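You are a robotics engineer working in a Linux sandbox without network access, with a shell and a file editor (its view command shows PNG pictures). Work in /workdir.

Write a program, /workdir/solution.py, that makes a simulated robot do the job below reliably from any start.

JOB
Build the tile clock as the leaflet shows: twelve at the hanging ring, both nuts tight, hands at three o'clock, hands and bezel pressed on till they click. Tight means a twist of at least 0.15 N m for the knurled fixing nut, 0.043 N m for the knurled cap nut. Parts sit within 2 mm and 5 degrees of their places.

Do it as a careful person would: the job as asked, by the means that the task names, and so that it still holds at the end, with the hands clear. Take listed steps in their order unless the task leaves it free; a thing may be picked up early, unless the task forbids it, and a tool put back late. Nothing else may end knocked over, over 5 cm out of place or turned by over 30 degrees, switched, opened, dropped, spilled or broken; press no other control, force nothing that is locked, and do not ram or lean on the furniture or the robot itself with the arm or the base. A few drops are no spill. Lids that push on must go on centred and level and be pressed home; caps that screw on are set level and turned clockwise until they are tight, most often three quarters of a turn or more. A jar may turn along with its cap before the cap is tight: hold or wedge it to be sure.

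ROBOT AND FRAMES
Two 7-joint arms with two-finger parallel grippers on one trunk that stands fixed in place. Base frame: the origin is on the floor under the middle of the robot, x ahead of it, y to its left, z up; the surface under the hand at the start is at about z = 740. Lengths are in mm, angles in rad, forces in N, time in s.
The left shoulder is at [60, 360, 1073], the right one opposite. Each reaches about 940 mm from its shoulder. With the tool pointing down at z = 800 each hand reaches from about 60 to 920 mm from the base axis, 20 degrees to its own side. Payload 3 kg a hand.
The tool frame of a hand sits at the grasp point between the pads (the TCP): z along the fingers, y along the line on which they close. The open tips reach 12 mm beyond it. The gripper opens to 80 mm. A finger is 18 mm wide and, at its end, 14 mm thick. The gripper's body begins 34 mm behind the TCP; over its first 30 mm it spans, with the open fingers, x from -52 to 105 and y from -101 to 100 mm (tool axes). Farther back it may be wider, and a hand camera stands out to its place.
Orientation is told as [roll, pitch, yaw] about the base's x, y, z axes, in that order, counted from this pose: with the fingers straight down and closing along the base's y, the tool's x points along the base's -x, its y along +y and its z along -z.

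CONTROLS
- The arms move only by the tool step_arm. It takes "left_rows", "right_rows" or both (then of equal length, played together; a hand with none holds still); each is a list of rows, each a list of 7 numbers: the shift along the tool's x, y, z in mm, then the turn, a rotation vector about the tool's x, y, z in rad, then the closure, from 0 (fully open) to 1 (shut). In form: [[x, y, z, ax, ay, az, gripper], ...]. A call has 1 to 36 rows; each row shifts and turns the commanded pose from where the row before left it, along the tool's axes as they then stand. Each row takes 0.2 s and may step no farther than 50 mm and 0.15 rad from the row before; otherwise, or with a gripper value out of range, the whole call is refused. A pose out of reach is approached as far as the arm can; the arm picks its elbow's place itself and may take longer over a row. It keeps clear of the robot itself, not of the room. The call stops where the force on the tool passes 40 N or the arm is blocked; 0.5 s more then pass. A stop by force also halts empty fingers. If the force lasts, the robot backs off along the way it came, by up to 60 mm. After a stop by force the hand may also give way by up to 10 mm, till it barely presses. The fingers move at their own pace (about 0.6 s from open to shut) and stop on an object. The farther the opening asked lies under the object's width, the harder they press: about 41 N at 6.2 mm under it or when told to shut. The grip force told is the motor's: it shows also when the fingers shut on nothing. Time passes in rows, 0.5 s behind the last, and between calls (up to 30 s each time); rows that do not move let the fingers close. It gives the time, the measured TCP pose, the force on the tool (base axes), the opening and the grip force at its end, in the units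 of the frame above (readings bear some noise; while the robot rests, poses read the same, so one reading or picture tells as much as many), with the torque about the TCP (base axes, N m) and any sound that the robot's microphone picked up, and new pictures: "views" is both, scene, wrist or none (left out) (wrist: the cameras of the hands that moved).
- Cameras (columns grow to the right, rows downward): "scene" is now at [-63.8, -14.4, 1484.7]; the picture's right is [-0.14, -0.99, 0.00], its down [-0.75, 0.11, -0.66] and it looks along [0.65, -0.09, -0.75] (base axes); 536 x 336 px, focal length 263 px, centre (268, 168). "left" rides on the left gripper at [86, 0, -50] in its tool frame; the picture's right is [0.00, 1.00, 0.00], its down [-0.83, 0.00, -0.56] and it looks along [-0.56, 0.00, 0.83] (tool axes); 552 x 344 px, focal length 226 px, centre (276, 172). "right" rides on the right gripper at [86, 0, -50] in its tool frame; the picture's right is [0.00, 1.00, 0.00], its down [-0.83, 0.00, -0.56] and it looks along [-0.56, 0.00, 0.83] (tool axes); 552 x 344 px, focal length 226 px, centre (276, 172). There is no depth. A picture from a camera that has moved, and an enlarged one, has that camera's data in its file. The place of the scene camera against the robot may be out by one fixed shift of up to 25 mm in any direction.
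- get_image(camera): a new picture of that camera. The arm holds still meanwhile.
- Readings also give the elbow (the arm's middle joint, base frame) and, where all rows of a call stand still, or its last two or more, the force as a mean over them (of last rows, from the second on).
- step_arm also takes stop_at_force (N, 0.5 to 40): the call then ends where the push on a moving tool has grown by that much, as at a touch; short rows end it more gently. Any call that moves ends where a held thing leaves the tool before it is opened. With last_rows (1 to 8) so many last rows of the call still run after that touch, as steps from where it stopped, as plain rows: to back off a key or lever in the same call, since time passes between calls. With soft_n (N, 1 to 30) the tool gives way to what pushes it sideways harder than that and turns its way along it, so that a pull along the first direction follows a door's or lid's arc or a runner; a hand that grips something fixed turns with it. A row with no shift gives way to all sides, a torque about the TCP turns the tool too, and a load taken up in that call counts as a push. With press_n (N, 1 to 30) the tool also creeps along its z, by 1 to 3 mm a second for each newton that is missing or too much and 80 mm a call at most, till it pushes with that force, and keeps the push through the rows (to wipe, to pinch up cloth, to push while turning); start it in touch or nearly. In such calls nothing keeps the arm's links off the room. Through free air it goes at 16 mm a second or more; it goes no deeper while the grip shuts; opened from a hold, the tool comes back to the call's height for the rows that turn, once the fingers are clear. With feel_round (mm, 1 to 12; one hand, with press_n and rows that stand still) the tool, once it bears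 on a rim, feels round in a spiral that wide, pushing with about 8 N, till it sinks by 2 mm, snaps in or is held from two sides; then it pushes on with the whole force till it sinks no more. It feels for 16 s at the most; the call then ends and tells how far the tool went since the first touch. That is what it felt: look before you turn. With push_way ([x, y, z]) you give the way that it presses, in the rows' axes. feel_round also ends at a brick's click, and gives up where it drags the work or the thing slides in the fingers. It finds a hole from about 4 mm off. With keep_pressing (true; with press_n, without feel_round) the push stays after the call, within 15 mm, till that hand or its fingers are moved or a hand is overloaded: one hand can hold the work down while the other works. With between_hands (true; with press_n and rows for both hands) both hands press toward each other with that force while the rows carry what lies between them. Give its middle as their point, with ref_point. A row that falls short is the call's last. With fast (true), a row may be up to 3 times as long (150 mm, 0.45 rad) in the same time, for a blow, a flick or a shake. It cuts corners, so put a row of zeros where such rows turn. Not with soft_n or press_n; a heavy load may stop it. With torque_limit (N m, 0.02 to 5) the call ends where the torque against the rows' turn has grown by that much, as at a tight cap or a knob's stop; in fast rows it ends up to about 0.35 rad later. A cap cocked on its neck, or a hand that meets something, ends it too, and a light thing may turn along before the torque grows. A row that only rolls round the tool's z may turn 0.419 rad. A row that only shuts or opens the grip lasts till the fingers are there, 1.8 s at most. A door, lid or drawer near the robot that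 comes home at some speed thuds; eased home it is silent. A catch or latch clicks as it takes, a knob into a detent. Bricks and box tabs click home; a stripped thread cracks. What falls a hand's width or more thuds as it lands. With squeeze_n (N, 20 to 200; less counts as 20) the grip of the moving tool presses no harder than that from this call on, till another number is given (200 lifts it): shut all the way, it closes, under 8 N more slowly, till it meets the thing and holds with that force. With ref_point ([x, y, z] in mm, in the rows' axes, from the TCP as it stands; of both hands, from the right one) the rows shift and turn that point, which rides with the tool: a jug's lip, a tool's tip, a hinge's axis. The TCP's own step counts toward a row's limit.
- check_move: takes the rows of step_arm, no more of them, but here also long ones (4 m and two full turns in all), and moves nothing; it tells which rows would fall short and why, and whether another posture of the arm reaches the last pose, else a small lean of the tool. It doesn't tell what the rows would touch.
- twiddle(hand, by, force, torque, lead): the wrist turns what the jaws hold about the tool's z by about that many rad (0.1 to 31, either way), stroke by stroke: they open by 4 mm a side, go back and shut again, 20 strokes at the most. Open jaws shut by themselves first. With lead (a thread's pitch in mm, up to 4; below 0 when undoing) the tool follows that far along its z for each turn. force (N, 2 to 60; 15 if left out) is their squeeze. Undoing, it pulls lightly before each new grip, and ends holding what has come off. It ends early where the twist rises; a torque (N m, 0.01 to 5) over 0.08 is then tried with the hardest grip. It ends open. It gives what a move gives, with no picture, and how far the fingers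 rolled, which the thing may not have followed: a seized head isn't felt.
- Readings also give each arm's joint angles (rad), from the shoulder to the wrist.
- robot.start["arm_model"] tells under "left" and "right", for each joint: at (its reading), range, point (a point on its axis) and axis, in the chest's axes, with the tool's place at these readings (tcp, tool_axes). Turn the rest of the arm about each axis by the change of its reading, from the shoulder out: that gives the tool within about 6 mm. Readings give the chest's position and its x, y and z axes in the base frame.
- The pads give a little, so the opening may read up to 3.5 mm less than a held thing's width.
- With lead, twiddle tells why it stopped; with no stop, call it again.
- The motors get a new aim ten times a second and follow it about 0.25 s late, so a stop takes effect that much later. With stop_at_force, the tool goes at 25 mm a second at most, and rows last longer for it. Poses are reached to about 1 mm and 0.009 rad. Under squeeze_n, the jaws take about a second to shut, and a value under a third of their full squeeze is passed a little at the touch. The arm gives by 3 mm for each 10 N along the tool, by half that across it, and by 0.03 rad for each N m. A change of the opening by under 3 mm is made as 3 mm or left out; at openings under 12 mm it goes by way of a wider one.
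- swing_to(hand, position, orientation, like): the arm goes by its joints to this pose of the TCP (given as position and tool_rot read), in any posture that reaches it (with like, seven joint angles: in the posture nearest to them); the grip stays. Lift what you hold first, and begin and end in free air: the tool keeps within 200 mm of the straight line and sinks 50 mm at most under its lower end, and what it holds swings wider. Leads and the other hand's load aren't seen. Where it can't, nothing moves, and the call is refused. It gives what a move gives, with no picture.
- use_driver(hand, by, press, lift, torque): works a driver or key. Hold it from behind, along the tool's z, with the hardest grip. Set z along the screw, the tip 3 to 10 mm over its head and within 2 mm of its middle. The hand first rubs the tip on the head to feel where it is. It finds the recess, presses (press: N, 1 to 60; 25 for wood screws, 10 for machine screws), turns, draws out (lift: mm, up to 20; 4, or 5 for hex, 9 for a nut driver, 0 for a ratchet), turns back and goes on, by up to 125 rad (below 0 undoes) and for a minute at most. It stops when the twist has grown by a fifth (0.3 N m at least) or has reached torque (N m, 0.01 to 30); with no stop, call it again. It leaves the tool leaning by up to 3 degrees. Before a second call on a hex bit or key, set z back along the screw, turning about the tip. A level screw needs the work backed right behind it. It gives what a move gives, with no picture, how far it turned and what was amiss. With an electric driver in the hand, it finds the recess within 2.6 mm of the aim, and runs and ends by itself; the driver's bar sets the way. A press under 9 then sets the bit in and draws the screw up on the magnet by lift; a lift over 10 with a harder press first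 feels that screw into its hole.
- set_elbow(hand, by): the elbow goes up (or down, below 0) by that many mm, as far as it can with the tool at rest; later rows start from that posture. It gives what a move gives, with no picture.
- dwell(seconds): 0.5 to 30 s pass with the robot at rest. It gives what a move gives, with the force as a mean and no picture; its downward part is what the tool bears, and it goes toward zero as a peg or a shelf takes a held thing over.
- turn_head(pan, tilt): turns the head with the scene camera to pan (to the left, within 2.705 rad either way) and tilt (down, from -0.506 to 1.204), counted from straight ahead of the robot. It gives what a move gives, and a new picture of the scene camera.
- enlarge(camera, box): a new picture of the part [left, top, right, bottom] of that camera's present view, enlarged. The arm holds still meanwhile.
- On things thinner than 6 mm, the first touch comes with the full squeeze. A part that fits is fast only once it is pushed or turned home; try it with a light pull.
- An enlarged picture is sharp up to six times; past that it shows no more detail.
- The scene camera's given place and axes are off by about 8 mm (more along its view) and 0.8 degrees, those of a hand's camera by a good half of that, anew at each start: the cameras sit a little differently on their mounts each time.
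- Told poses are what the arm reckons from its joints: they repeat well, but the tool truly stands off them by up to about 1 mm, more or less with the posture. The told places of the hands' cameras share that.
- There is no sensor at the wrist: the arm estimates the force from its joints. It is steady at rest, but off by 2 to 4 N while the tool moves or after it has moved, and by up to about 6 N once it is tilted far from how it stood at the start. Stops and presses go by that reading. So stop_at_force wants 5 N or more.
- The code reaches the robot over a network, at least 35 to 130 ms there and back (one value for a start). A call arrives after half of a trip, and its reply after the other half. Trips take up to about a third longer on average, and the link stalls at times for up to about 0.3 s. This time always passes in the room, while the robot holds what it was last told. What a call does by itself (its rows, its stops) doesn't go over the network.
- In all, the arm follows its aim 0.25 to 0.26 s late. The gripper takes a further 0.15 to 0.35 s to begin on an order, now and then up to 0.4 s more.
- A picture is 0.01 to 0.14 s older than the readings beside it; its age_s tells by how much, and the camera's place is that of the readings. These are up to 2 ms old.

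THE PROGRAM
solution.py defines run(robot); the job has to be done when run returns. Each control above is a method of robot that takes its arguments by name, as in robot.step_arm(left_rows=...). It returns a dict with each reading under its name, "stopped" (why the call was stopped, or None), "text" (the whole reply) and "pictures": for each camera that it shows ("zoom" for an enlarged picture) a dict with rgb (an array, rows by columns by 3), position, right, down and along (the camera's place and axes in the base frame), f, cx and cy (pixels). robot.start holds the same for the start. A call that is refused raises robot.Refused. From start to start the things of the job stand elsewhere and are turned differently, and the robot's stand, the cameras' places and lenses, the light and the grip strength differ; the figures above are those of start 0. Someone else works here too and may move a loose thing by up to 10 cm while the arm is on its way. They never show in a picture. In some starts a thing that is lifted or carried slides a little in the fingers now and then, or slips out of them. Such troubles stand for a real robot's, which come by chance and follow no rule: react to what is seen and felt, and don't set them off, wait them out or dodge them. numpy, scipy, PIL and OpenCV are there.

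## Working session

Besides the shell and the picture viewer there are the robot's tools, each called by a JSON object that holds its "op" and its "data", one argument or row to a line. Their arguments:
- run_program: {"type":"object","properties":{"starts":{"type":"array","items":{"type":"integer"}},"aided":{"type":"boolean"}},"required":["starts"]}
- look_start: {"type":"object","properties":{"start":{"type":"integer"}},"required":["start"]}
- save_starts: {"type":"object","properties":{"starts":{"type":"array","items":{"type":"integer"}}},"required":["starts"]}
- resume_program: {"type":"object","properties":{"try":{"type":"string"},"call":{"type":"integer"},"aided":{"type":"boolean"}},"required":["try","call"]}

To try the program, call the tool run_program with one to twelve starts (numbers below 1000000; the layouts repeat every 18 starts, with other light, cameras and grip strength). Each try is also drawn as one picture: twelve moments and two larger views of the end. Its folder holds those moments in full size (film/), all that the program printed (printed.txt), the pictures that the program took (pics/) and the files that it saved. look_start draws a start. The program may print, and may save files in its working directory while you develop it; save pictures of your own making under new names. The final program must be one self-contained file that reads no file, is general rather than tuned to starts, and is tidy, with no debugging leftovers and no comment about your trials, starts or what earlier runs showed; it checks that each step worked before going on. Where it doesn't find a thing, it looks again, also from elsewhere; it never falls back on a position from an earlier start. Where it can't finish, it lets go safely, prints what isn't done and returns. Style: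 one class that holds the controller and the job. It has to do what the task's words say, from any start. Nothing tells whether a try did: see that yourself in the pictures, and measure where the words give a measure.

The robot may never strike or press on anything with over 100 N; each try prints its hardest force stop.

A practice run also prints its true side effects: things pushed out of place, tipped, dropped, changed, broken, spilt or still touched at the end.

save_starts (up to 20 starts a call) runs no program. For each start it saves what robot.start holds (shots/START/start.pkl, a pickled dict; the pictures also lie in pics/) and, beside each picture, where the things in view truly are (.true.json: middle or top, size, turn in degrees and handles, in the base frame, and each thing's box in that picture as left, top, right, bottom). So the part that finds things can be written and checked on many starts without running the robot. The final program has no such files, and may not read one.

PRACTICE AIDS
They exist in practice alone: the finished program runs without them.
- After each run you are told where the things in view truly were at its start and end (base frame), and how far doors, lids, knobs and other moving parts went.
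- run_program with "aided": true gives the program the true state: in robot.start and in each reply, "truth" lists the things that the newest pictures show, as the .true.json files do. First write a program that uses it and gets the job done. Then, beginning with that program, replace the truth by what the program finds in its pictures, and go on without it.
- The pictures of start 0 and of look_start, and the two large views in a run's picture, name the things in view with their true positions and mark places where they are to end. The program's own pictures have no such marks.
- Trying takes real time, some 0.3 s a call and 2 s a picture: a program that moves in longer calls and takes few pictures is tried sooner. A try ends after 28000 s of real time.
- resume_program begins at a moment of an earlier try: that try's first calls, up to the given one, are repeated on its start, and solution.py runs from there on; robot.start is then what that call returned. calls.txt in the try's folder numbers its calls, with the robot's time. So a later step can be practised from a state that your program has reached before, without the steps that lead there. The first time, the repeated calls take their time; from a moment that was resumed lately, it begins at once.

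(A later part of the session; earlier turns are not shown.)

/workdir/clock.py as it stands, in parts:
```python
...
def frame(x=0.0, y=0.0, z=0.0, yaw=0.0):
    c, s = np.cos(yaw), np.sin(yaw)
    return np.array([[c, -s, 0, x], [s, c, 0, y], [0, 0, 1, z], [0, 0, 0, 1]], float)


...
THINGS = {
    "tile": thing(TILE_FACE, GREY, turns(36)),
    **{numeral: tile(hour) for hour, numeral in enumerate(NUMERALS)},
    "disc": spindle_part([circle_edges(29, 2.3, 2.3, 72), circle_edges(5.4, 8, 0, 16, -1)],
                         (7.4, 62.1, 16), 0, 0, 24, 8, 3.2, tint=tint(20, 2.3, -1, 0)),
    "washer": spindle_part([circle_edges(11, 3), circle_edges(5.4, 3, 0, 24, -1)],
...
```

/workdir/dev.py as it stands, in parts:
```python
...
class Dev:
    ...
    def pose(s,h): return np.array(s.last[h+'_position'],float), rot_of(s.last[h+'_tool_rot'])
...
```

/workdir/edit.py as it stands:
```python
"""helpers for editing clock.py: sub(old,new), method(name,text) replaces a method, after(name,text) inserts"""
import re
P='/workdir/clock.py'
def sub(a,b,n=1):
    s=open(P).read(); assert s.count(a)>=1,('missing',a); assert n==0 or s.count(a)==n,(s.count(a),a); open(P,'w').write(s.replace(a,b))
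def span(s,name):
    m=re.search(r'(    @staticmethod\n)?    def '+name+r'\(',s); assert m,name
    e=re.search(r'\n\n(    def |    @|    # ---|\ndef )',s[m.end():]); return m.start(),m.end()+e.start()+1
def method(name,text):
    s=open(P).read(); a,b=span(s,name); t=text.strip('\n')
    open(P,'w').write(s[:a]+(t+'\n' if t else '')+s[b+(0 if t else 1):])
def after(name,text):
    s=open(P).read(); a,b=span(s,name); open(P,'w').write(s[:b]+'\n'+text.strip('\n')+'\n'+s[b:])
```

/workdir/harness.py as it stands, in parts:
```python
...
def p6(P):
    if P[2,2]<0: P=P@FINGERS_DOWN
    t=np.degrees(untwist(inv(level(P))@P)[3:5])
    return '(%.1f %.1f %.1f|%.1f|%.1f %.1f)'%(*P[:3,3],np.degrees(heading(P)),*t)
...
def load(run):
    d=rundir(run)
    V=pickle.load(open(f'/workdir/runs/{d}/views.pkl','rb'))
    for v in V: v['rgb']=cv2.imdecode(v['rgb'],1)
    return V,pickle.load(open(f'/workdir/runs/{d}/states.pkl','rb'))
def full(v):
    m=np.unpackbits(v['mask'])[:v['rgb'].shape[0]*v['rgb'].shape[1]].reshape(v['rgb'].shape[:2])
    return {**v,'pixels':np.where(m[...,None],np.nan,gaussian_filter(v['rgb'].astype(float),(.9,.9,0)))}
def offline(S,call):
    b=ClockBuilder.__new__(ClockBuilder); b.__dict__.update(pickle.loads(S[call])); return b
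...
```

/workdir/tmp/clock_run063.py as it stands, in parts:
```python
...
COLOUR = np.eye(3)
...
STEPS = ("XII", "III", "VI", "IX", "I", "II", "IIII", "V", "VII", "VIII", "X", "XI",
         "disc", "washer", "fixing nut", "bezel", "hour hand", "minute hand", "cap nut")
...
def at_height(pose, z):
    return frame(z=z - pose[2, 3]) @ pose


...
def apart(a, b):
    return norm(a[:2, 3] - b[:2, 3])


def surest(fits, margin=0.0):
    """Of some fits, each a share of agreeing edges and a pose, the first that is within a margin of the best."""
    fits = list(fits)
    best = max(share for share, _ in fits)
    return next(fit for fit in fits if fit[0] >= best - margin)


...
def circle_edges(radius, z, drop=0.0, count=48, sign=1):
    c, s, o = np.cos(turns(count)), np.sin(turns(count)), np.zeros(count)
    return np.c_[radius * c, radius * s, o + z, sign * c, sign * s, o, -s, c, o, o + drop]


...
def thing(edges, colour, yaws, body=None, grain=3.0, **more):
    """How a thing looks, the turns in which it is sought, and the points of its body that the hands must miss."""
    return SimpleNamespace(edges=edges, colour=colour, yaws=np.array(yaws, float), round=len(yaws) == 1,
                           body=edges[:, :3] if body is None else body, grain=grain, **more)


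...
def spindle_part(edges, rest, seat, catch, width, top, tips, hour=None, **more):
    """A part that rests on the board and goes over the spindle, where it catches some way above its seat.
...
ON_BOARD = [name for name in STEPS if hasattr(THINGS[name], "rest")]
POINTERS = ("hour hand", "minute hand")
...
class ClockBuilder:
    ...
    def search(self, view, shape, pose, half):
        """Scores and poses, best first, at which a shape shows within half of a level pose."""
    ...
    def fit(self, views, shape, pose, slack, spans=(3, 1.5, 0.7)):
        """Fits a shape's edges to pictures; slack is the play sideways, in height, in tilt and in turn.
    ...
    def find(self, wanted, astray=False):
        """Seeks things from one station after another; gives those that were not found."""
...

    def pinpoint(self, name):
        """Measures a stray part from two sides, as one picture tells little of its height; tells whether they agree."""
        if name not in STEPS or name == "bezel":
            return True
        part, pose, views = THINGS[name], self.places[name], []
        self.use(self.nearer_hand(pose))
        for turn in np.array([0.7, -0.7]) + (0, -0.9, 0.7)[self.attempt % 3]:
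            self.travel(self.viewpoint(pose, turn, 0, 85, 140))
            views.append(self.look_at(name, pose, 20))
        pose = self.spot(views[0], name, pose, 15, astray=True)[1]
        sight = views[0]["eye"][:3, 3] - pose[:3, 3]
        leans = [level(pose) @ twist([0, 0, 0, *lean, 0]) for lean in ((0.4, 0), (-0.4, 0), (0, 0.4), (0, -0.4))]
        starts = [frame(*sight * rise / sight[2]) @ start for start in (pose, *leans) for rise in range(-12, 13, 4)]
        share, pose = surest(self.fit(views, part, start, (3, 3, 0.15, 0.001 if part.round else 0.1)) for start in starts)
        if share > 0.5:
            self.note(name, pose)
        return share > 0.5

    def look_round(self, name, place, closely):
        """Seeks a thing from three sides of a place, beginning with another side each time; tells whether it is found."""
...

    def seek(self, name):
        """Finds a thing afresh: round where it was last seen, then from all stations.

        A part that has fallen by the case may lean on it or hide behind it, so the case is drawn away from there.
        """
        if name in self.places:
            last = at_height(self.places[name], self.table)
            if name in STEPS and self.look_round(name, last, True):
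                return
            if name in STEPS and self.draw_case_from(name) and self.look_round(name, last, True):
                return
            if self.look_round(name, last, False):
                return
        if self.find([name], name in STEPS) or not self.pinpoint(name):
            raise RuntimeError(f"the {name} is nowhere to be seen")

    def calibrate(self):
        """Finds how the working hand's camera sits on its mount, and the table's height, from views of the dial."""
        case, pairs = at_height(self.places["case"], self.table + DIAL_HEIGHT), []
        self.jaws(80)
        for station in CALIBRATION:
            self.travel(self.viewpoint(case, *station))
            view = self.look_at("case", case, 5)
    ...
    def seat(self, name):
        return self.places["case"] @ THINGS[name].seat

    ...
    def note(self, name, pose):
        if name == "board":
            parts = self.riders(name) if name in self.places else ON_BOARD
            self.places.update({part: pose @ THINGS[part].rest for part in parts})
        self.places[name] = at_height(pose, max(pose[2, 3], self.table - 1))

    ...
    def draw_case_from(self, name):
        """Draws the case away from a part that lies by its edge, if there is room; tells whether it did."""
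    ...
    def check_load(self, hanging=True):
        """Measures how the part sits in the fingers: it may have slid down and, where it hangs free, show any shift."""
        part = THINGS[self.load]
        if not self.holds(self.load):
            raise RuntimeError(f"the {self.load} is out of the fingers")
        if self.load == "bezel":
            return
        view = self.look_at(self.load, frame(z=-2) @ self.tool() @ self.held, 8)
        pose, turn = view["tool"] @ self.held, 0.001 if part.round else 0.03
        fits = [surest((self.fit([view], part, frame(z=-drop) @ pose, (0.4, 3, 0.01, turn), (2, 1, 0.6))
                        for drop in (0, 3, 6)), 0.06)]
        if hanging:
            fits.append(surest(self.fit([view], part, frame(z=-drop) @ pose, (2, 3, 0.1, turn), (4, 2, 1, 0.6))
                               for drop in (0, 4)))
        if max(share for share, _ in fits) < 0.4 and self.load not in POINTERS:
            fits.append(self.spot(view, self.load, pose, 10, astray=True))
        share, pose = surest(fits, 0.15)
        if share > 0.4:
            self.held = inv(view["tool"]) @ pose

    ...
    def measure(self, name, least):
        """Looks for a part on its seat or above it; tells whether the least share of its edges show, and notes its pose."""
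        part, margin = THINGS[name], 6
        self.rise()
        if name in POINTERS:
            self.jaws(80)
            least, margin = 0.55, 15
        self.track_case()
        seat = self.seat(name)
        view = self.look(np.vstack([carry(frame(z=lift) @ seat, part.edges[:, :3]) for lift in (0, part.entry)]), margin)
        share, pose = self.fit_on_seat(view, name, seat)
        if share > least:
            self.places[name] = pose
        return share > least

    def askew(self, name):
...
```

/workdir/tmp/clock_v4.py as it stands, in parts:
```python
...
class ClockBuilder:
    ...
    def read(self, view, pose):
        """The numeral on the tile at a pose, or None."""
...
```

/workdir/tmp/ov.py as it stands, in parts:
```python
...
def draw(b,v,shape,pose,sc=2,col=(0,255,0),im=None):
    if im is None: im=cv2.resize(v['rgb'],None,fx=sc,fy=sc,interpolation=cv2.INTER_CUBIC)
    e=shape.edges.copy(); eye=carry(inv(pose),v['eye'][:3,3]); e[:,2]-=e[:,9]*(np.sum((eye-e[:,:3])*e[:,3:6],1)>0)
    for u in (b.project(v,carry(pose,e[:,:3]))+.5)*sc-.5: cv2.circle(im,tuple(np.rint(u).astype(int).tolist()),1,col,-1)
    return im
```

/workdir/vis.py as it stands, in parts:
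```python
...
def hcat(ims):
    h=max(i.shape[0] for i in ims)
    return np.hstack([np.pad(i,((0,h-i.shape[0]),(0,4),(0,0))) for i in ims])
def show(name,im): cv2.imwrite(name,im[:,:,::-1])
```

```bash
cd /workdir && for d in runs/061* runs/064*; do grep -A14 "pick cap nut" $d/log.txt | grep "fit \[v[0-9]* v" | head -2 | awk '{printf "%s/", $6}'; printf " "; done; echo; sed -n 218,262p clock.py | cut -c1-175; awk '/ offer /{b=""} {b=b"\n"$0} /^minute hand: /{print b; exit}' runs/064_start70/log.txt | grep -v "identify\|travel" | cut -c1-180 | head -32; cat tmp/ov.py | head -20
```

```text
0.60/0.67/ 0.52/0.50/ 0.27/0.46/ 0.56/0.58/ 0.42/0.56/ 0.52/0.58/ 0.54/0.58/ 0.60/0.67/ 0.56/0.56/  0.48/0.48/ 0.60/0.58/ 0.67/0.67/ 0.56/0.54/ 0.54/0.54/ 0.56/0.56/ 0.52/0.56/ 0.40/0.40/ 0.62/0.56/ 0.40/0.46/ 0.31/0.46/ 0.56/0.60/ 0.62/0.62/ 0.60/0.60/ 
BEZEL_PIECES = [carry(frame(yaw=yaw), grid((84, 105), (-10, 10), (-3, 18))) for yaw in turns(36)]
SLOPE = np.array([[1, 0, 0.55, -5], [0, 1, 0, 0], [0, 0, 1, 0], [0, 0, 0, 1]])
THINGS = {
    "tile": thing(TILE_FACE, GREY, turns(36)),
    **{numeral: tile(hour) for hour, numeral in enumerate(NUMERALS)},
    "disc": spindle_part([circle_edges(29, 2.3, 2.3, 72), circle_edges(5.4, 8, 0, 16, -1)],
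                         (7.4, 62.1, 16), 0, 0, 24, 8, 3.2, tint=tint(20, 2.3, -1, 0)),
    "washer": spindle_part([circle_edges(11, 3), circle_edges(5.4, 3, 0, 24, -1)],
                           (0, 0, 17), 8, 0, 22, 3, -0.5, tint=tint(8.2, 3, -0.13, 0.22)),
    "fixing nut": spindle_part([circle_edges(11.7, 7), circle_edges(5, 7, 0, 24, -1)],
                               (48, 0.2, 14), 11, 9, 24, 7, 1.0, tint=tint(8.5, 7, 0.2, 1),
                               thread=SimpleNamespace(pitch=1.5, squeeze=20, torque=0.15, last_squeeze=40)),
    "hour hand": spindle_part(pointer_edges(2.9, (-16.7, 4.3), (-7.5, 2.6), (8, 2.3), (39.6, 1.7), (39.7, 4.8), (44.7, 6.5),
                                            (50.4, 2.3), (58.4, 0)), (83.6, 76.4, 18), 20, 1, 15, 5, 0.7, hour=3),
    "minute hand": spindle_part(pointer_edges(2, (-16.9, 3.5), (-7.5, 2.2), (8, 1.9), (70.1, 1.2), (70.2, 3), (73.3, 4),
                                              (77.7, 1.5), (83, 0)), (103.9, 38.5, 18), 25, 1, 15, 5, 0.7, hour=0),
    "cap nut": spindle_part([circle_edges(7, 9, 9)], (94, 0.4, 13.5), 30, 4.3, 14, 12, 2.5, tint=tint(4, 11, 0.2, 1),
                            thread=SimpleNamespace(pitch=0.7, squeeze=15, torque=0.06, last_squeeze=24)),
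    "bezel": thing(np.vstack([circle_edges(85.9, 10.7, 0, 144, -1), circle_edges(101.7, 14.7, 0, 72)]), WARMTH, [0],
                   np.vstack([circle_edges(r, z, 0, 72)[:, :3] for r, z in ((87, 14), (95, 17), (104, 14))]),
                   seat=frame(z=-4), entry=12, catch=1.2, drop=8.5, width=18, rise=14, top=17, handles=[(-95, 0, 17)],
                   grips=[frame(yaw=place) @ upright(95, 0, FINGERTIP + 4.5, yaw)
                          for place in turns(18) for yaw in (-np.pi / 2, np.pi / 2)]),
    "case": thing(RIM, BRASS, [0],
                  np.vstack([circle_edges(107, -4, 0, 96), RING, *[circle_edges(r, 0, 0, r // 2) for r in range(20, 101, 16)],
                             *[circle_edges(r, z, 0, 8) for r, z in ((5, 8), (5, 16), (3, 25), (2, SPINDLE_HEIGHT))]])[:, :3],
                  handles=[(0, 0, 31)]),
    "board": thing(polygon_edges([(-27.5, -21.3), (195, -21.3), (195, 101.8), (-27.5, 101.8)], 10, 5),
                   np.array([[1.0, 0, 0]]), np.linspace(-1.4, 1.4, 57), handles=[(58, 36, 10)]),
    "leaflet": thing(line_edges((0, 216), (0, -216), 0, 8), GREY, np.linspace(-0.4, 0.4, 41),
                     carry(SLOPE, grid((0,), np.linspace(-221, 221, 31), np.arange(0, 270, 12))),
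                     zone=(frame(850, -50), (170, 150))),
    "wall": thing(line_edges((0, 200), (0, -200), 0, 8), GREY, np.linspace(-0.4, 0.4, 21),
                  grid((-5,), np.arange(-400, 401, 25), np.arange(20, 400, 40)), 6,
                  zone=(frame(600, 560, 0, np.pi / 2), (170, 0))),
}
ON_BOARD = [name for name in STEPS if hasattr(THINGS[name], "rest")]
POINTERS = ("hour hand", "minute hand")
PEGS = [carry(THINGS[name].rest, circle_edges(7, 0, 0, 8)[:, :3]) for name in ON_BOARD] + [
    carry(THINGS[name].rest, grid((x,), (-9, 0, 9), (0,))) for name, x in zip(POINTERS, (39, 57))]
THINGS["board"].body = np.vstack([THINGS["board"].body, grid(range(-12, 190, 16), range(-6, 100, 16), (10,)), *PEGS])


def hand_boxes(opening):
    """Half of the hand, on the side of its positive y, as the low and high corners of a few boxes."""

   #636 t999 r1098 L offer (0.0 0.0 25.0|0.0|0.0 0.0)
    #636 t999 r1098 L convey (633.3 -65.5 802.5|6.0|-0.1 0.1)
    #637 t1006 r1104 L track_case
     fit [v157] shape 0.94 (633.9 -65.7 764.3|6.1|-0.0 -0.0) d (0.3 -0.2 -0.2|0.0|-0.0 -0.0)
    #638 t1006 r1105 L check_load
     fit [v158] minute hand 0.33 (634.5 -65.3 807.9|6.6|0.2 -0.0) d (0.1 -0.2 0.5|0.0|0.0 0.0)
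     fit [v158] minute hand 0.16 (634.4 -65.5 803.8|7.9|0.3 0.2) d (-0.0 -0.3 -0.6|1.4|0.1 0.3)
     fit [v158] minute hand 0.22 (634.3 -65.6 801.4|7.5|0.2 -0.6) d (-0.1 -0.5 -0.0|1.0|0.1 -0.6)
     fit [v158] minute hand 0.67 (634.4 -65.2 807.7|10.9|2.5 5.8) d (0.0 -0.1 0.3|4.4|2.3 5.8)
     fit [v158] minute hand 0.25 (634.3 -62.8 802.3|6.8|-0.1 0.0) d (0.2 2.3 -1.1|0.3|-0.3 0.1)
     held (0.4 -0.1 -12.9|4.5|2.4 5.7) w 13.60 35.80
    lower (632.2 -65.2 815.5|1.4|-1.9 -5.9) -> 0.48
    settle (632.0 -64.9 815.2|1.1|-2.0 -5.8) err [-0.2   0.34 -0.32] q [ 0.59  0.79  0.06  1.6  -0.12  0.65  0.75]
    #643 t1010 r1109 L sink 15.18
      #644 step_arm {'stop_at_force': 7} (631.8 -64.9 813.4|1.1|-2.0 -5.8) F [1.3, 0.9, 0.0] w 13.60 | row 2 (left hand): the force on the tool changed by as much as was asked; the
     lower (632.0 -64.9 800.0|1.1|-2.0 -5.8) -> 13.38
      #645 step_arm {'stop_at_force': 9} (631.8 -64.9 813.1|1.1|-2.0 -5.8) F [0.9, 1.7, -0.7] w 13.60 | row 3 (left hand): the force on the tool changed by as much as was asked; th
     lower (631.8 -64.9 800.0|1.1|-2.0 -5.8) -> 13.08
    #645 t1012 r1111 L check_load
     fit [v159] minute hand 0.28 (633.6 -65.5 800.6|6.4|-0.1 0.3) d (0.1 -0.1 0.2|0.5|-0.0 0.2)
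     fit [v159] minute hand 0.28 (633.5 -65.0 798.7|8.5|-0.1 0.2) d (0.0 0.4 1.4|2.6|-0.0 0.1)
     fit [v159] minute hand 0.22 (633.5 -65.4 794.8|7.9|0.1 0.4) d (-0.0 0.0 0.5|1.9|0.1 0.3)
     held (0.4 -0.1 -12.9|4.5|2.4 5.7) w 13.60 35.50
    #647 step_arm {'press_n': 8, 'feel_round': 2} (632.4 -65.0 803.8|1.2|-2.4 -6.6) F [0.1, 1.0, -0.2] w 12.90 | row 4 (left hand): it sank and bears again, or is held from two sid
   #647 t1019 r1124 L release
  #648 t1021 r1125 L confirm minute hand 1
   #648 t1021 r1125 L measure minute hand 0.40
    #650 t1024 r1127 L track_case
     fit [v160] shape 0.82 (633.7 -65.9 764.3|6.1|-0.0 -0.0) d (-0.3 -0.1 -0.1|-0.0|-0.0 -0.0)
    fit [v161] shape 0.24 (633.7 -65.7 788.7|-33.5|-0.0 0.2) d (-0.1 0.1 -0.6|0.6|-0.0 0.2)
    fit [v161] shape 0.23 (633.7 -65.9 788.4|-29.1|-0.0 0.1) d (-0.0 -0.0 -0.9|0.9|-0.0 0.1)
import sys; sys.path.insert(0,'/workdir')
from harness import *
from vis import hcat,show
def draw(b,v,shape,pose,sc=2,col=(0,255,0),im=None):
    if im is None: im=cv2.resize(v['rgb'],None,fx=sc,fy=sc,interpolation=cv2.INTER_CUBIC)
    e=shape.edges.copy(); eye=carry(inv(pose),v['eye'][:3,3]); e[:,2]-=e[:,9]*(np.sum((eye-e[:,:3])*e[:,3:6],1)>0)
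    for u in (b.project(v,carry(pose,e[:,:3]))+.5)*sc-.5: cv2.circle(im,tuple(np.rint(u).astype(int).tolist()),1,col,-1)
    return im
```

```bash
cd /workdir && cat > tmp/o1.py <<'EOF'
import sys; sys.path.insert(0,'/workdir'); sys.path.insert(0,'/workdir/tmp')
from harness import *
from vis import hcat,show
from ov import draw
ims=[]
V,S=load('064_70')
for i,c in ((158,638),(159,645)):
    v=full(V[i]); b=offline(S,c+1); ims.append(draw(b,v,THINGS['minute hand'],v['tool']@b.held,1))
ims.append(V[161]['rgb'])
for run,i,p in (('064_59',165,(774.2,302.4,754.9)),('064_67',436,(702.0,321.3,753.2)),('064_59',164,(774.2,302.4,754.9))):
    V,S=load(run); v=full(V[i]); ims.append(draw(b,v,THINGS['cap nut'],frame(*p),1))
show('/workdir/tmp/a.png',np.vstack([hcat(ims[:3]),hcat(ims[3:])]))
EOF
python3 tmp/o1.py; sed -n '/    def match(/,/    def fit(/p' clock.py; grep -n "def spindle_part" -A14 clock.py
```

```text
    def match(self, view, shape, pose, span):
        """Where the picture changes most steeply across each edge, within span mm of its expected place.

        A wall that faces the camera is taken at its foot.
        """
        edges = shape.edges.copy()
        eye = carry(inv(pose), view["eye"][:3, 3])
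        edges[:, 2] -= edges[:, 9] * (np.sum((eye - edges[:, :3]) * edges[:, 3:6], 1) > 0)
        placed = moved(pose, edges)
        uv = self.project(view, placed[:, :3])
        along, outward = (self.project(view, placed[:, :3] + 0.1 * way) - uv for way in (placed[:, 6:9], placed[:, 3:6]))
        across = along[:, ::-1] * [1, -1] / np.maximum(norm(along, axis=1, keepdims=True), 1e-9)
        across *= np.sign(np.sum(outward * across, 1, keepdims=True))
        scale = view["f"] / np.maximum(carry(inv(view["eye"]), placed[:, :3])[:, 2], 1.0)
        reach = np.clip(span * np.median(scale), 2.5, 60)
        steps = np.arange(-reach - 1, reach + 1.25, 0.5)
        profile = self.sample(view, shape.colour, uv[:, None] + steps[:, None] * across[:, None])
        fall = profile[..., :-2] - profile[..., 2:]
        fall = fall[0] if len(fall) == 1 else norm(fall, axis=0)
        shown = ~np.isnan(fall).any(1)
        fall = np.nan_to_num(fall)
        peak = np.clip(fall.argmax(1), 1, fall.shape[1] - 2)
        before, top, after = (fall[np.arange(len(fall)), peak + k] for k in (-1, 0, 1))
        offset = steps[peak + 1] + 0.25 * (before - after) / np.minimum(before - 2 * top + after, -1e-6)
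        found = shown & (top > 3) & (top >= before) & (top >= after)
        return SimpleNamespace(points=edges[found, :3], uv=(uv + offset[:, None] * across)[found],
                               across=across[found], scale=scale[found], shown=shown.sum())

    def misses(self, view, pose, matched):
        """How far, in mm, a posed thing's edges lie from where they were matched."""
        return np.sum((self.project(view, carry(pose, matched.points)) - matched.uv) * matched.across, 1) / matched.scale

    @staticmethod
    def softened(misses, scale):
        return np.sign(misses) * np.sqrt(np.log1p((misses / scale) ** 2))

    def fit(self, views, shape, pose, slack, spans=(3, 1.5, 0.7)):
193:def spindle_part(edges, rest, seat, catch, width, top, tips, hour=None, **more):
194-    """A part that rests on the board and goes over the spindle, where it catches some way above its seat.
195-
196-    tips is the fingertips' height over its underside.
197-    """
198-    mouth = THREAD_HEIGHT if seat < THREAD_HEIGHT else SPINDLE_HEIGHT
199-    return thing(np.vstack(edges), COLOUR, [0] if hour is None else turns(90), grain=1.2, rest=frame(*rest),
200-                 seat=frame(z=seat, yaw=-(hour or 0) * HOUR), entry=mouth - seat, catch=catch,
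201-                 drop=catch + 1.7 if catch else 6, width=width, rise=16, top=top, handles=[(0, 0, top)],
202-                 grips=[upright(0, 0, FINGERTIP + tips, yaw) for yaw in turns(12 if hour is None else 2)], **more)
203-
204-
205-def tint(radius, z, least, most):
206-    """A circle on a part's top, and the range of its colour from blue (-1) to brass (1)."""
207-    return SimpleNamespace(points=circle_edges(radius, z)[:, :3], least=least, most=most)
```

View /workdir/tmp/a.png

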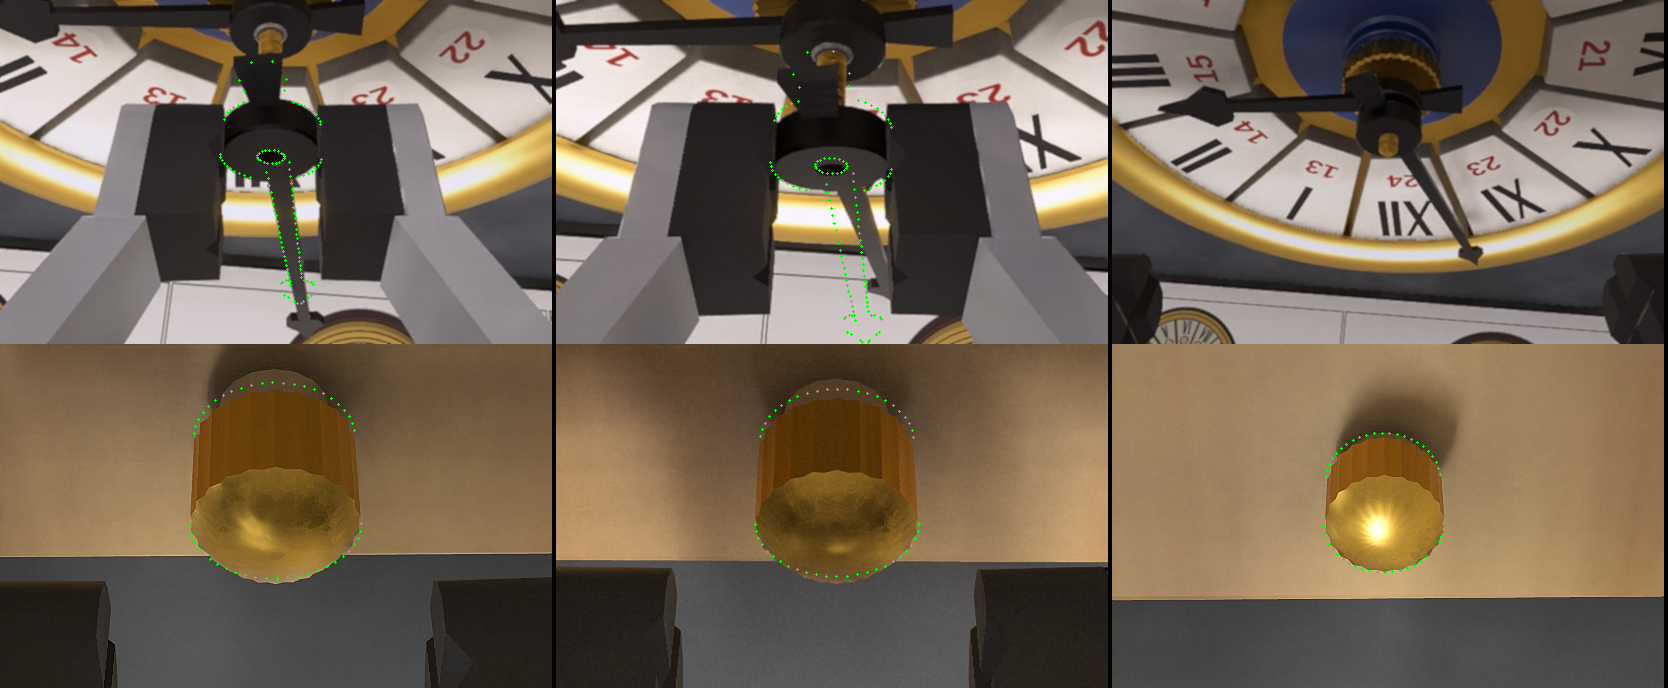

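```bash
cd /workdir && cat > tmp/cap.py <<'EOF'
import sys,re,glob; sys.path.insert(0,'/workdir')
from harness import *
D=[]
for d in sorted(glob.glob('runs/061*')+glob.glob('runs/064*')):
    L=open(d+'/log.txt').read(); m=re.search(r'fit \[v(\d+) v(\d+)\] cap nut \S+ \((\S+) (\S+) ([^|]+)\|',L)
    if not m: continue
    V,S=load(os.path.basename(d)); k=re.findall(r'fit \[v(\d+)\] cap nut \S+ \((\S+) (\S+) ([^|]+)\|',L)
    c=re.search(r'check_load\n\s+fit \[v(\d+)\] cap nut \S+ \((\S+) (\S+) ([^|]+)\|',L)
    b=offline(S,V[int(m[2])]['call']); e=offline(S,V[-1]['call']-1)
    D.append(([full(V[int(m[i])]) for i in (1,2)],frame(*map(float,m.groups()[2:])),full(V[int(c[1])]),frame(*map(float,c.groups()[1:])),full(V[-1]),e.seat('cap nut'),(b.places['board']@THINGS['cap nut'].rest)[2,3]))
for r,top in product((6.75,6.9,7),(9,9.5,10)):
    sh=thing(circle_edges(r,top,top),COLOUR,[0]); R=[]
    for vs,p,cv,cp,sv,sp,z in D:
        s,q=b.fit(vs,sh,p,(4,4,.01,.001)); s1,q1=b.fit([cv],sh,q*0+cp,(.4,3,.01,.001),(2,1,.6)); s2,q2=b.fit([sv],sh,sp,(.4,2,.01,.001),(2,1,.6))
        R.append((s,q[2,3]-z,s1,q1[2,3]-cp[2,3],s2,q2[2,3]-sp[2,3]))
    R=np.array(R); print(r,top,R.mean(0),R.min(0)[::2],R.std(0)[1::2])
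EOF
python3 tmp/cap.py
```

```text
6.75 9 [0.82 0.54 0.86 0.08 0.94 1.1 ] [0.54 0.61 0.83] [0.53 0.17 0.28]
6.75 9.5 [ 0.63 -0.31  0.85 -0.37  0.79  0.52] [0.44 0.48 0.69] [0.54 0.11 0.29]
6.75 10 [ 0.58 -1.21  0.67 -0.52  0.6   0.27] [0.4  0.43 0.54] [0.57 0.36 0.47]
6.9 9 [0.65 0.03 0.87 0.04 0.92 0.79] [0.48 0.5  0.83] [0.52 0.14 0.29]
6.9 9.5 [ 0.54 -0.89  0.78 -0.38  0.57  0.56] [0.38 0.5  0.52] [0.51 0.18 0.5 ]
6.9 10 [ 0.53 -1.82  0.64 -0.48  0.54 -0.08] [0.35 0.38 0.5 ] [0.52 0.46 0.36]
7 9 [ 0.56 -0.34  0.86 -0.03  0.68  0.73] [0.42 0.52 0.56] [0.52 0.1  0.3 ]
7 9.5 [ 0.5  -1.28  0.73 -0.31  0.57  0.4 ] [0.4  0.39 0.5 ] [0.54 0.27 0.45]
7 10 [ 0.5  -2.22  0.64 -0.46  0.53 -0.17] [0.38 0.43 0.44] [0.55 0.49 0.4 ]
```

```bash
cd /workdir && sed -i 's/^for r,top in product.*/for r,top in product((6.7,6.8),(8.6,9)):/; s/circle_edges(r,top,top)/circle_edges(r,top+.6,top)/' tmp/cap.py && python3 tmp/cap.py
```

```text
6.7 8.6 [ 0.85  0.55  0.51 -0.29  0.94  1.22] [0.48 0.22 0.81] [0.59 0.32 0.29]
6.7 9 [ 0.83  0.09  0.83 -0.48  0.94  0.64] [0.54 0.61 0.85] [0.54 0.14 0.28]
6.8 8.6 [ 0.85  0.34  0.63 -0.27  0.93  0.96] [0.58 0.43 0.83] [0.58 0.22 0.29]
6.8 9 [ 0.78 -0.21  0.88 -0.51  0.94  0.4 ] [0.52 0.61 0.85] [0.52 0.15 0.28]
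```

```bash
cd /workdir && cat > tmp/o2.py <<'EOF'
import sys; sys.path.insert(0,'/workdir')
from harness import *
V,S=load('064_70'); v=full(V[158]); b=offline(S,v['call']-1); part=THINGS[b.load]; pose=v['tool']@b.held
for yaw in (-.1,0,.1):
  for tl in (.01,.03,.1):
    s,p=b.fit([v],part,pose@frame(yaw=yaw),(2,3,tl,.03),(4,2,1,.6)); print(yaw,tl,'%.2f'%s,p6(inv(pose)@p))
EOF
python3 tmp/o2.py; awk '/ pick minute hand/{p=1} p{print; if(++n>14) exit}' runs/064_start70/log.txt | cut -c1-140
```

```text
-0.1 0.01 0.42 (1.1 -0.2 -0.2|-5.9|-0.0 0.1)
-0.1 0.03 0.41 (1.4 -0.2 -0.3|-4.8|-0.3 0.7)
-0.1 0.1 0.41 (1.6 -0.2 -0.6|-4.7|-0.1 3.6)
0 0.01 0.41 (2.7 -0.2 -1.1|3.5|0.1 0.4)
0 0.03 0.93 (0.7 -0.3 0.1|5.9|0.2 0.8)
0 0.1 0.67 (0.0 -0.1 0.3|4.4|2.3 5.8)
0.1 0.01 0.93 (1.9 -0.3 -0.6|6.0|0.0 0.6)
0.1 0.03 0.93 (0.8 -0.3 0.0|6.0|0.0 0.8)
0.1 0.1 0.93 (0.7 -0.3 0.1|6.0|0.0 0.8)
   #623 t979 r1087 L pick minute hand (0.0 0.0 12.7|-0.0|0.0 0.0)
    travel (601.0 372.9 840.1|19.2|-0.3 0.1) err [-0.3 -0.4 -0.3] q [-0.02  0.37 -0.01  2.25  0.01  0.52  0.3 ]
    #627 t989 r1092 L glance minute hand
      fit [v155] minute hand 0.87 (601.2 372.9 759.1|19.0|0.3 -0.1) d (-0.2 -0.4 -0.4|-0.0|0.0 0.2)
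      fit [v155] minute hand 0.83 (601.3 372.9 759.2|19.0|0.0 0.1) d (-0.2 -0.4 -0.3|-0.0|0.0 0.1)
      fit [v155] hour hand 0.59 (601.4 373.0 758.1|18.8|0.3 -0.0) d (0.2 0.0 -1.0|-0.3|0.0 0.0)
      fit [v155] minute hand 0.83 (601.6 373.0 758.7|19.0|0.3 -0.0) d (0.4 0.0 -0.4|-0.0|0.0 0.0)
     identify v155 minute hand
    lower (601.2 372.9 787.8|19.0|0.0 0.0) -> 0.60
    fit [v155 v156] minute hand 0.87 (601.3 372.9 758.9|19.0|0.3 -0.0) d (0.1 -0.0 -0.2|0.0|0.0 0.0)
    fit [v155 v156] minute hand 0.83 (602.2 373.2 757.8|19.0|0.2 -0.4) d (1.0 -0.0 -1.3|-0.0|-0.1 -0.4)
    lower (601.3 372.9 771.6|19.0|0.0 0.0) -> -0.68
    settle (601.9 372.4 772.3|18.9|0.3 -0.1) err [ 0.59 -0.46  0.72] q [-0.01  0.53 -0.01  2.22  0.    0.39  0.31]
    held (0.4 0.0 -13.2|0.1|0.1 -0.1) w 13.90 35.40
   #636 t999 r1098 L offer (0.0 0.0 25.0|0.0|0.0 0.0)
```

```bash
cd /workdir && cat > tmp/e.py <<'EOF'
import sys; sys.path.insert(0,'/workdir')
from edit import *
sub('''            fits.append(surest(self.fit([view], part, frame(z=-drop) @ pose, (2, 3, 0.1, turn), (4, 2, 1, 0.6))
                               for drop in (0, 4)))
''','''            starts = [pose @ frame(z=-drop, yaw=yaw) for drop in (0, 4) for yaw in (0, -0.1, 0.1)[:3 if self.load in POINTERS else 1]]
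            fits.append(surest(self.fit([view], part, start, (2, 3, 0.1, turn), (4, 2, 1, 0.6)) for start in starts))
''')
sub('''            starts = [pose @ frame(z=-drop, yaw=yaw) for drop in (0, 4) for yaw in (0, -0.1, 0.1)[:3 if self.load in POINTERS else 1]]
            fits.append(surest(self.fit([view], part, start, (2, 3, 0.1, turn), (4, 2, 1, 0.6)) for start in starts))
''','''            yaws = (0, -0.1, 0.1) if self.load in POINTERS else (0,)
            fits.append(surest(self.fit([view], part, pose @ frame(z=-drop, yaw=yaw), (2, 3, 0.1, turn), (4, 2, 1, 0.6))
                               for drop, yaw in product((0, 4), yaws)))
''')
sub('spindle_part([circle_edges(7, 9, 9)], ','spindle_part([circle_edges(6.8, 9.6, 9)], ')
sub('''    def pinpoint(self, name):''','''    def pinpoint(self, name, least=0.5):''')
sub('''        if share > 0.5:
            self.note(name, pose)
        return share > 0.5
''','''        if share > least:
            self.note(name, pose)
        return share > least
''')
method('seek','''    def seek(self, name):
        """Finds a thing afresh: round where it was last seen, then from all stations.

        A part may hang aslant on the spindle. One that has fallen by the case may lean on it or hide behind it,
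        so the case is drawn away from there.
        """
        known = {name: self.places[name]} if name in self.places else {}
        if known:
            last = at_height(known[name], self.table)
            if name in ON_BOARD and apart(last, self.places["case"]) < 10 and self.pinpoint(name, 0.7):
                return
            if name in STEPS and self.look_round(name, last, True):
                return
            self.places.update(known)
            if name in STEPS and self.draw_case_from(name) and self.look_round(name, last, True):
                return
            if self.look_round(name, last, False):
                return
        if self.find([name], name in STEPS) or not self.pinpoint(name):
            self.places.update(known)
            raise RuntimeError(f"the {name} is nowhere to be seen")
''')
EOF
python3 tmp/e.py; python3 -c "import clock"; grep -B3 -A3 -m1 "fingers do not get hold" runs/064_start58/log.txt | cut -c1-190; awk '/ pick XII/{n++} n==2{print; if(++k>18) exit}' runs/064_start58/log.txt | cut -c1-150
```

```text
    fit [v48 v49] XII 0.88 (567.5 172.0 740.7|7.0|0.1 -0.1) d (-0.1 0.0 -0.0|0.1|0.5 -0.0)
     #118 step_arm {'stop_at_force': 7} (567.8 171.8 763.0|-83.3|0.3 0.1) F [-0.9, -0.8, 0.1] w 60.20 | row 3 (left hand): the force on the tool changed by as much as was asked; the commande
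    lower (567.6 171.9 757.7|-83.0|0.0 0.0) -> 5.34
    !! pick the fingers do not get hold of the XII (567.8 171.8 763.0|-83.3|0.3 0.1) [0.34, 0.557, 0.012, 2.215, -0.028, 0.367, -1.077] 
XII: the fingers do not get hold of the XII
 #118 t135 r145 L recover XII
  #118 t135 r145 L let_go
   #111 t124 r137 L pick XII (0.0 0.0 17.0|-90.0|0.0 0.0)
    travel (568.1 171.3 839.8|-83.0|-0.1 0.1) err [ 0.52 -0.37 -0.11] q [ 0.34  0.37  0.01  2.25 -0.01  0.53 -1.09]
    #114 t129 r141 L glance XII
      fit [v48] XII 0.99 (567.6 172.0 740.7|7.0|-0.5 -0.1) d (0.0 0.3 0.3|0.0|0.0 -0.0)
      fit [v48] XII 0.99 (567.6 172.0 740.8|7.0|-0.0 -0.0) d (0.0 0.3 0.4|0.0|-0.0 -0.0)
     identify v48 XII
    lower (567.6 172.0 767.7|-83.0|0.0 0.0) -> 0.28
    fit [v48 v49] XII 0.95 (567.6 171.9 740.7|7.0|-0.4 -0.1) d (-0.0 -0.0 -0.1|0.0|0.1 -0.0)
    fit [v48 v49] XII 0.88 (567.5 172.0 740.7|7.0|0.1 -0.1) d (-0.1 0.0 -0.0|0.1|0.5 -0.0)
     #118 step_arm {'stop_at_force': 7} (567.8 171.8 763.0|-83.3|0.3 0.1) F [-0.9, -0.8, 0.1] w 60.20 | row 3 (left hand): the force on the tool chang
    lower (567.6 171.9 757.7|-83.0|0.0 0.0) -> 5.34
    !! pick the fingers do not get hold of the XII (567.8 171.8 763.0|-83.3|0.3 0.1) [0.34, 0.557, 0.012, 2.215, -0.028, 0.367, -1.077] 
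XII: the fingers do not get hold of the XII
 #118 t135 r145 L recover XII
  #118 t135 r145 L let_go
  #121 t139 r148 L seek case
   #121 t139 r148 L look_round case (649.3 -48.4 739.9|1.5|0.0 0.0) False
    travel (419.6 339.7 1080.3|0.0|0.1 -0.2) err [-0.4 -0.3  0.3] q [ 0.04 -0.6   0.01  2.62  0.01  1.11  0.05]
    travel (659.0 -71.6 910.6|113.7|0.0 -0.1) err [ 0.02 -1.25  0.69] q [ 0.45  0.53 -0.    1.75  0.    0.87 -1.54]
```

```bash
cd /workdir
printf "import sys; sys.path.insert(0,'/workdir')\nfrom harness import *\ndef run(robot): stress(robot)\n" > solution.py; python3 -c "import harness"
```

```text
(no output)
```

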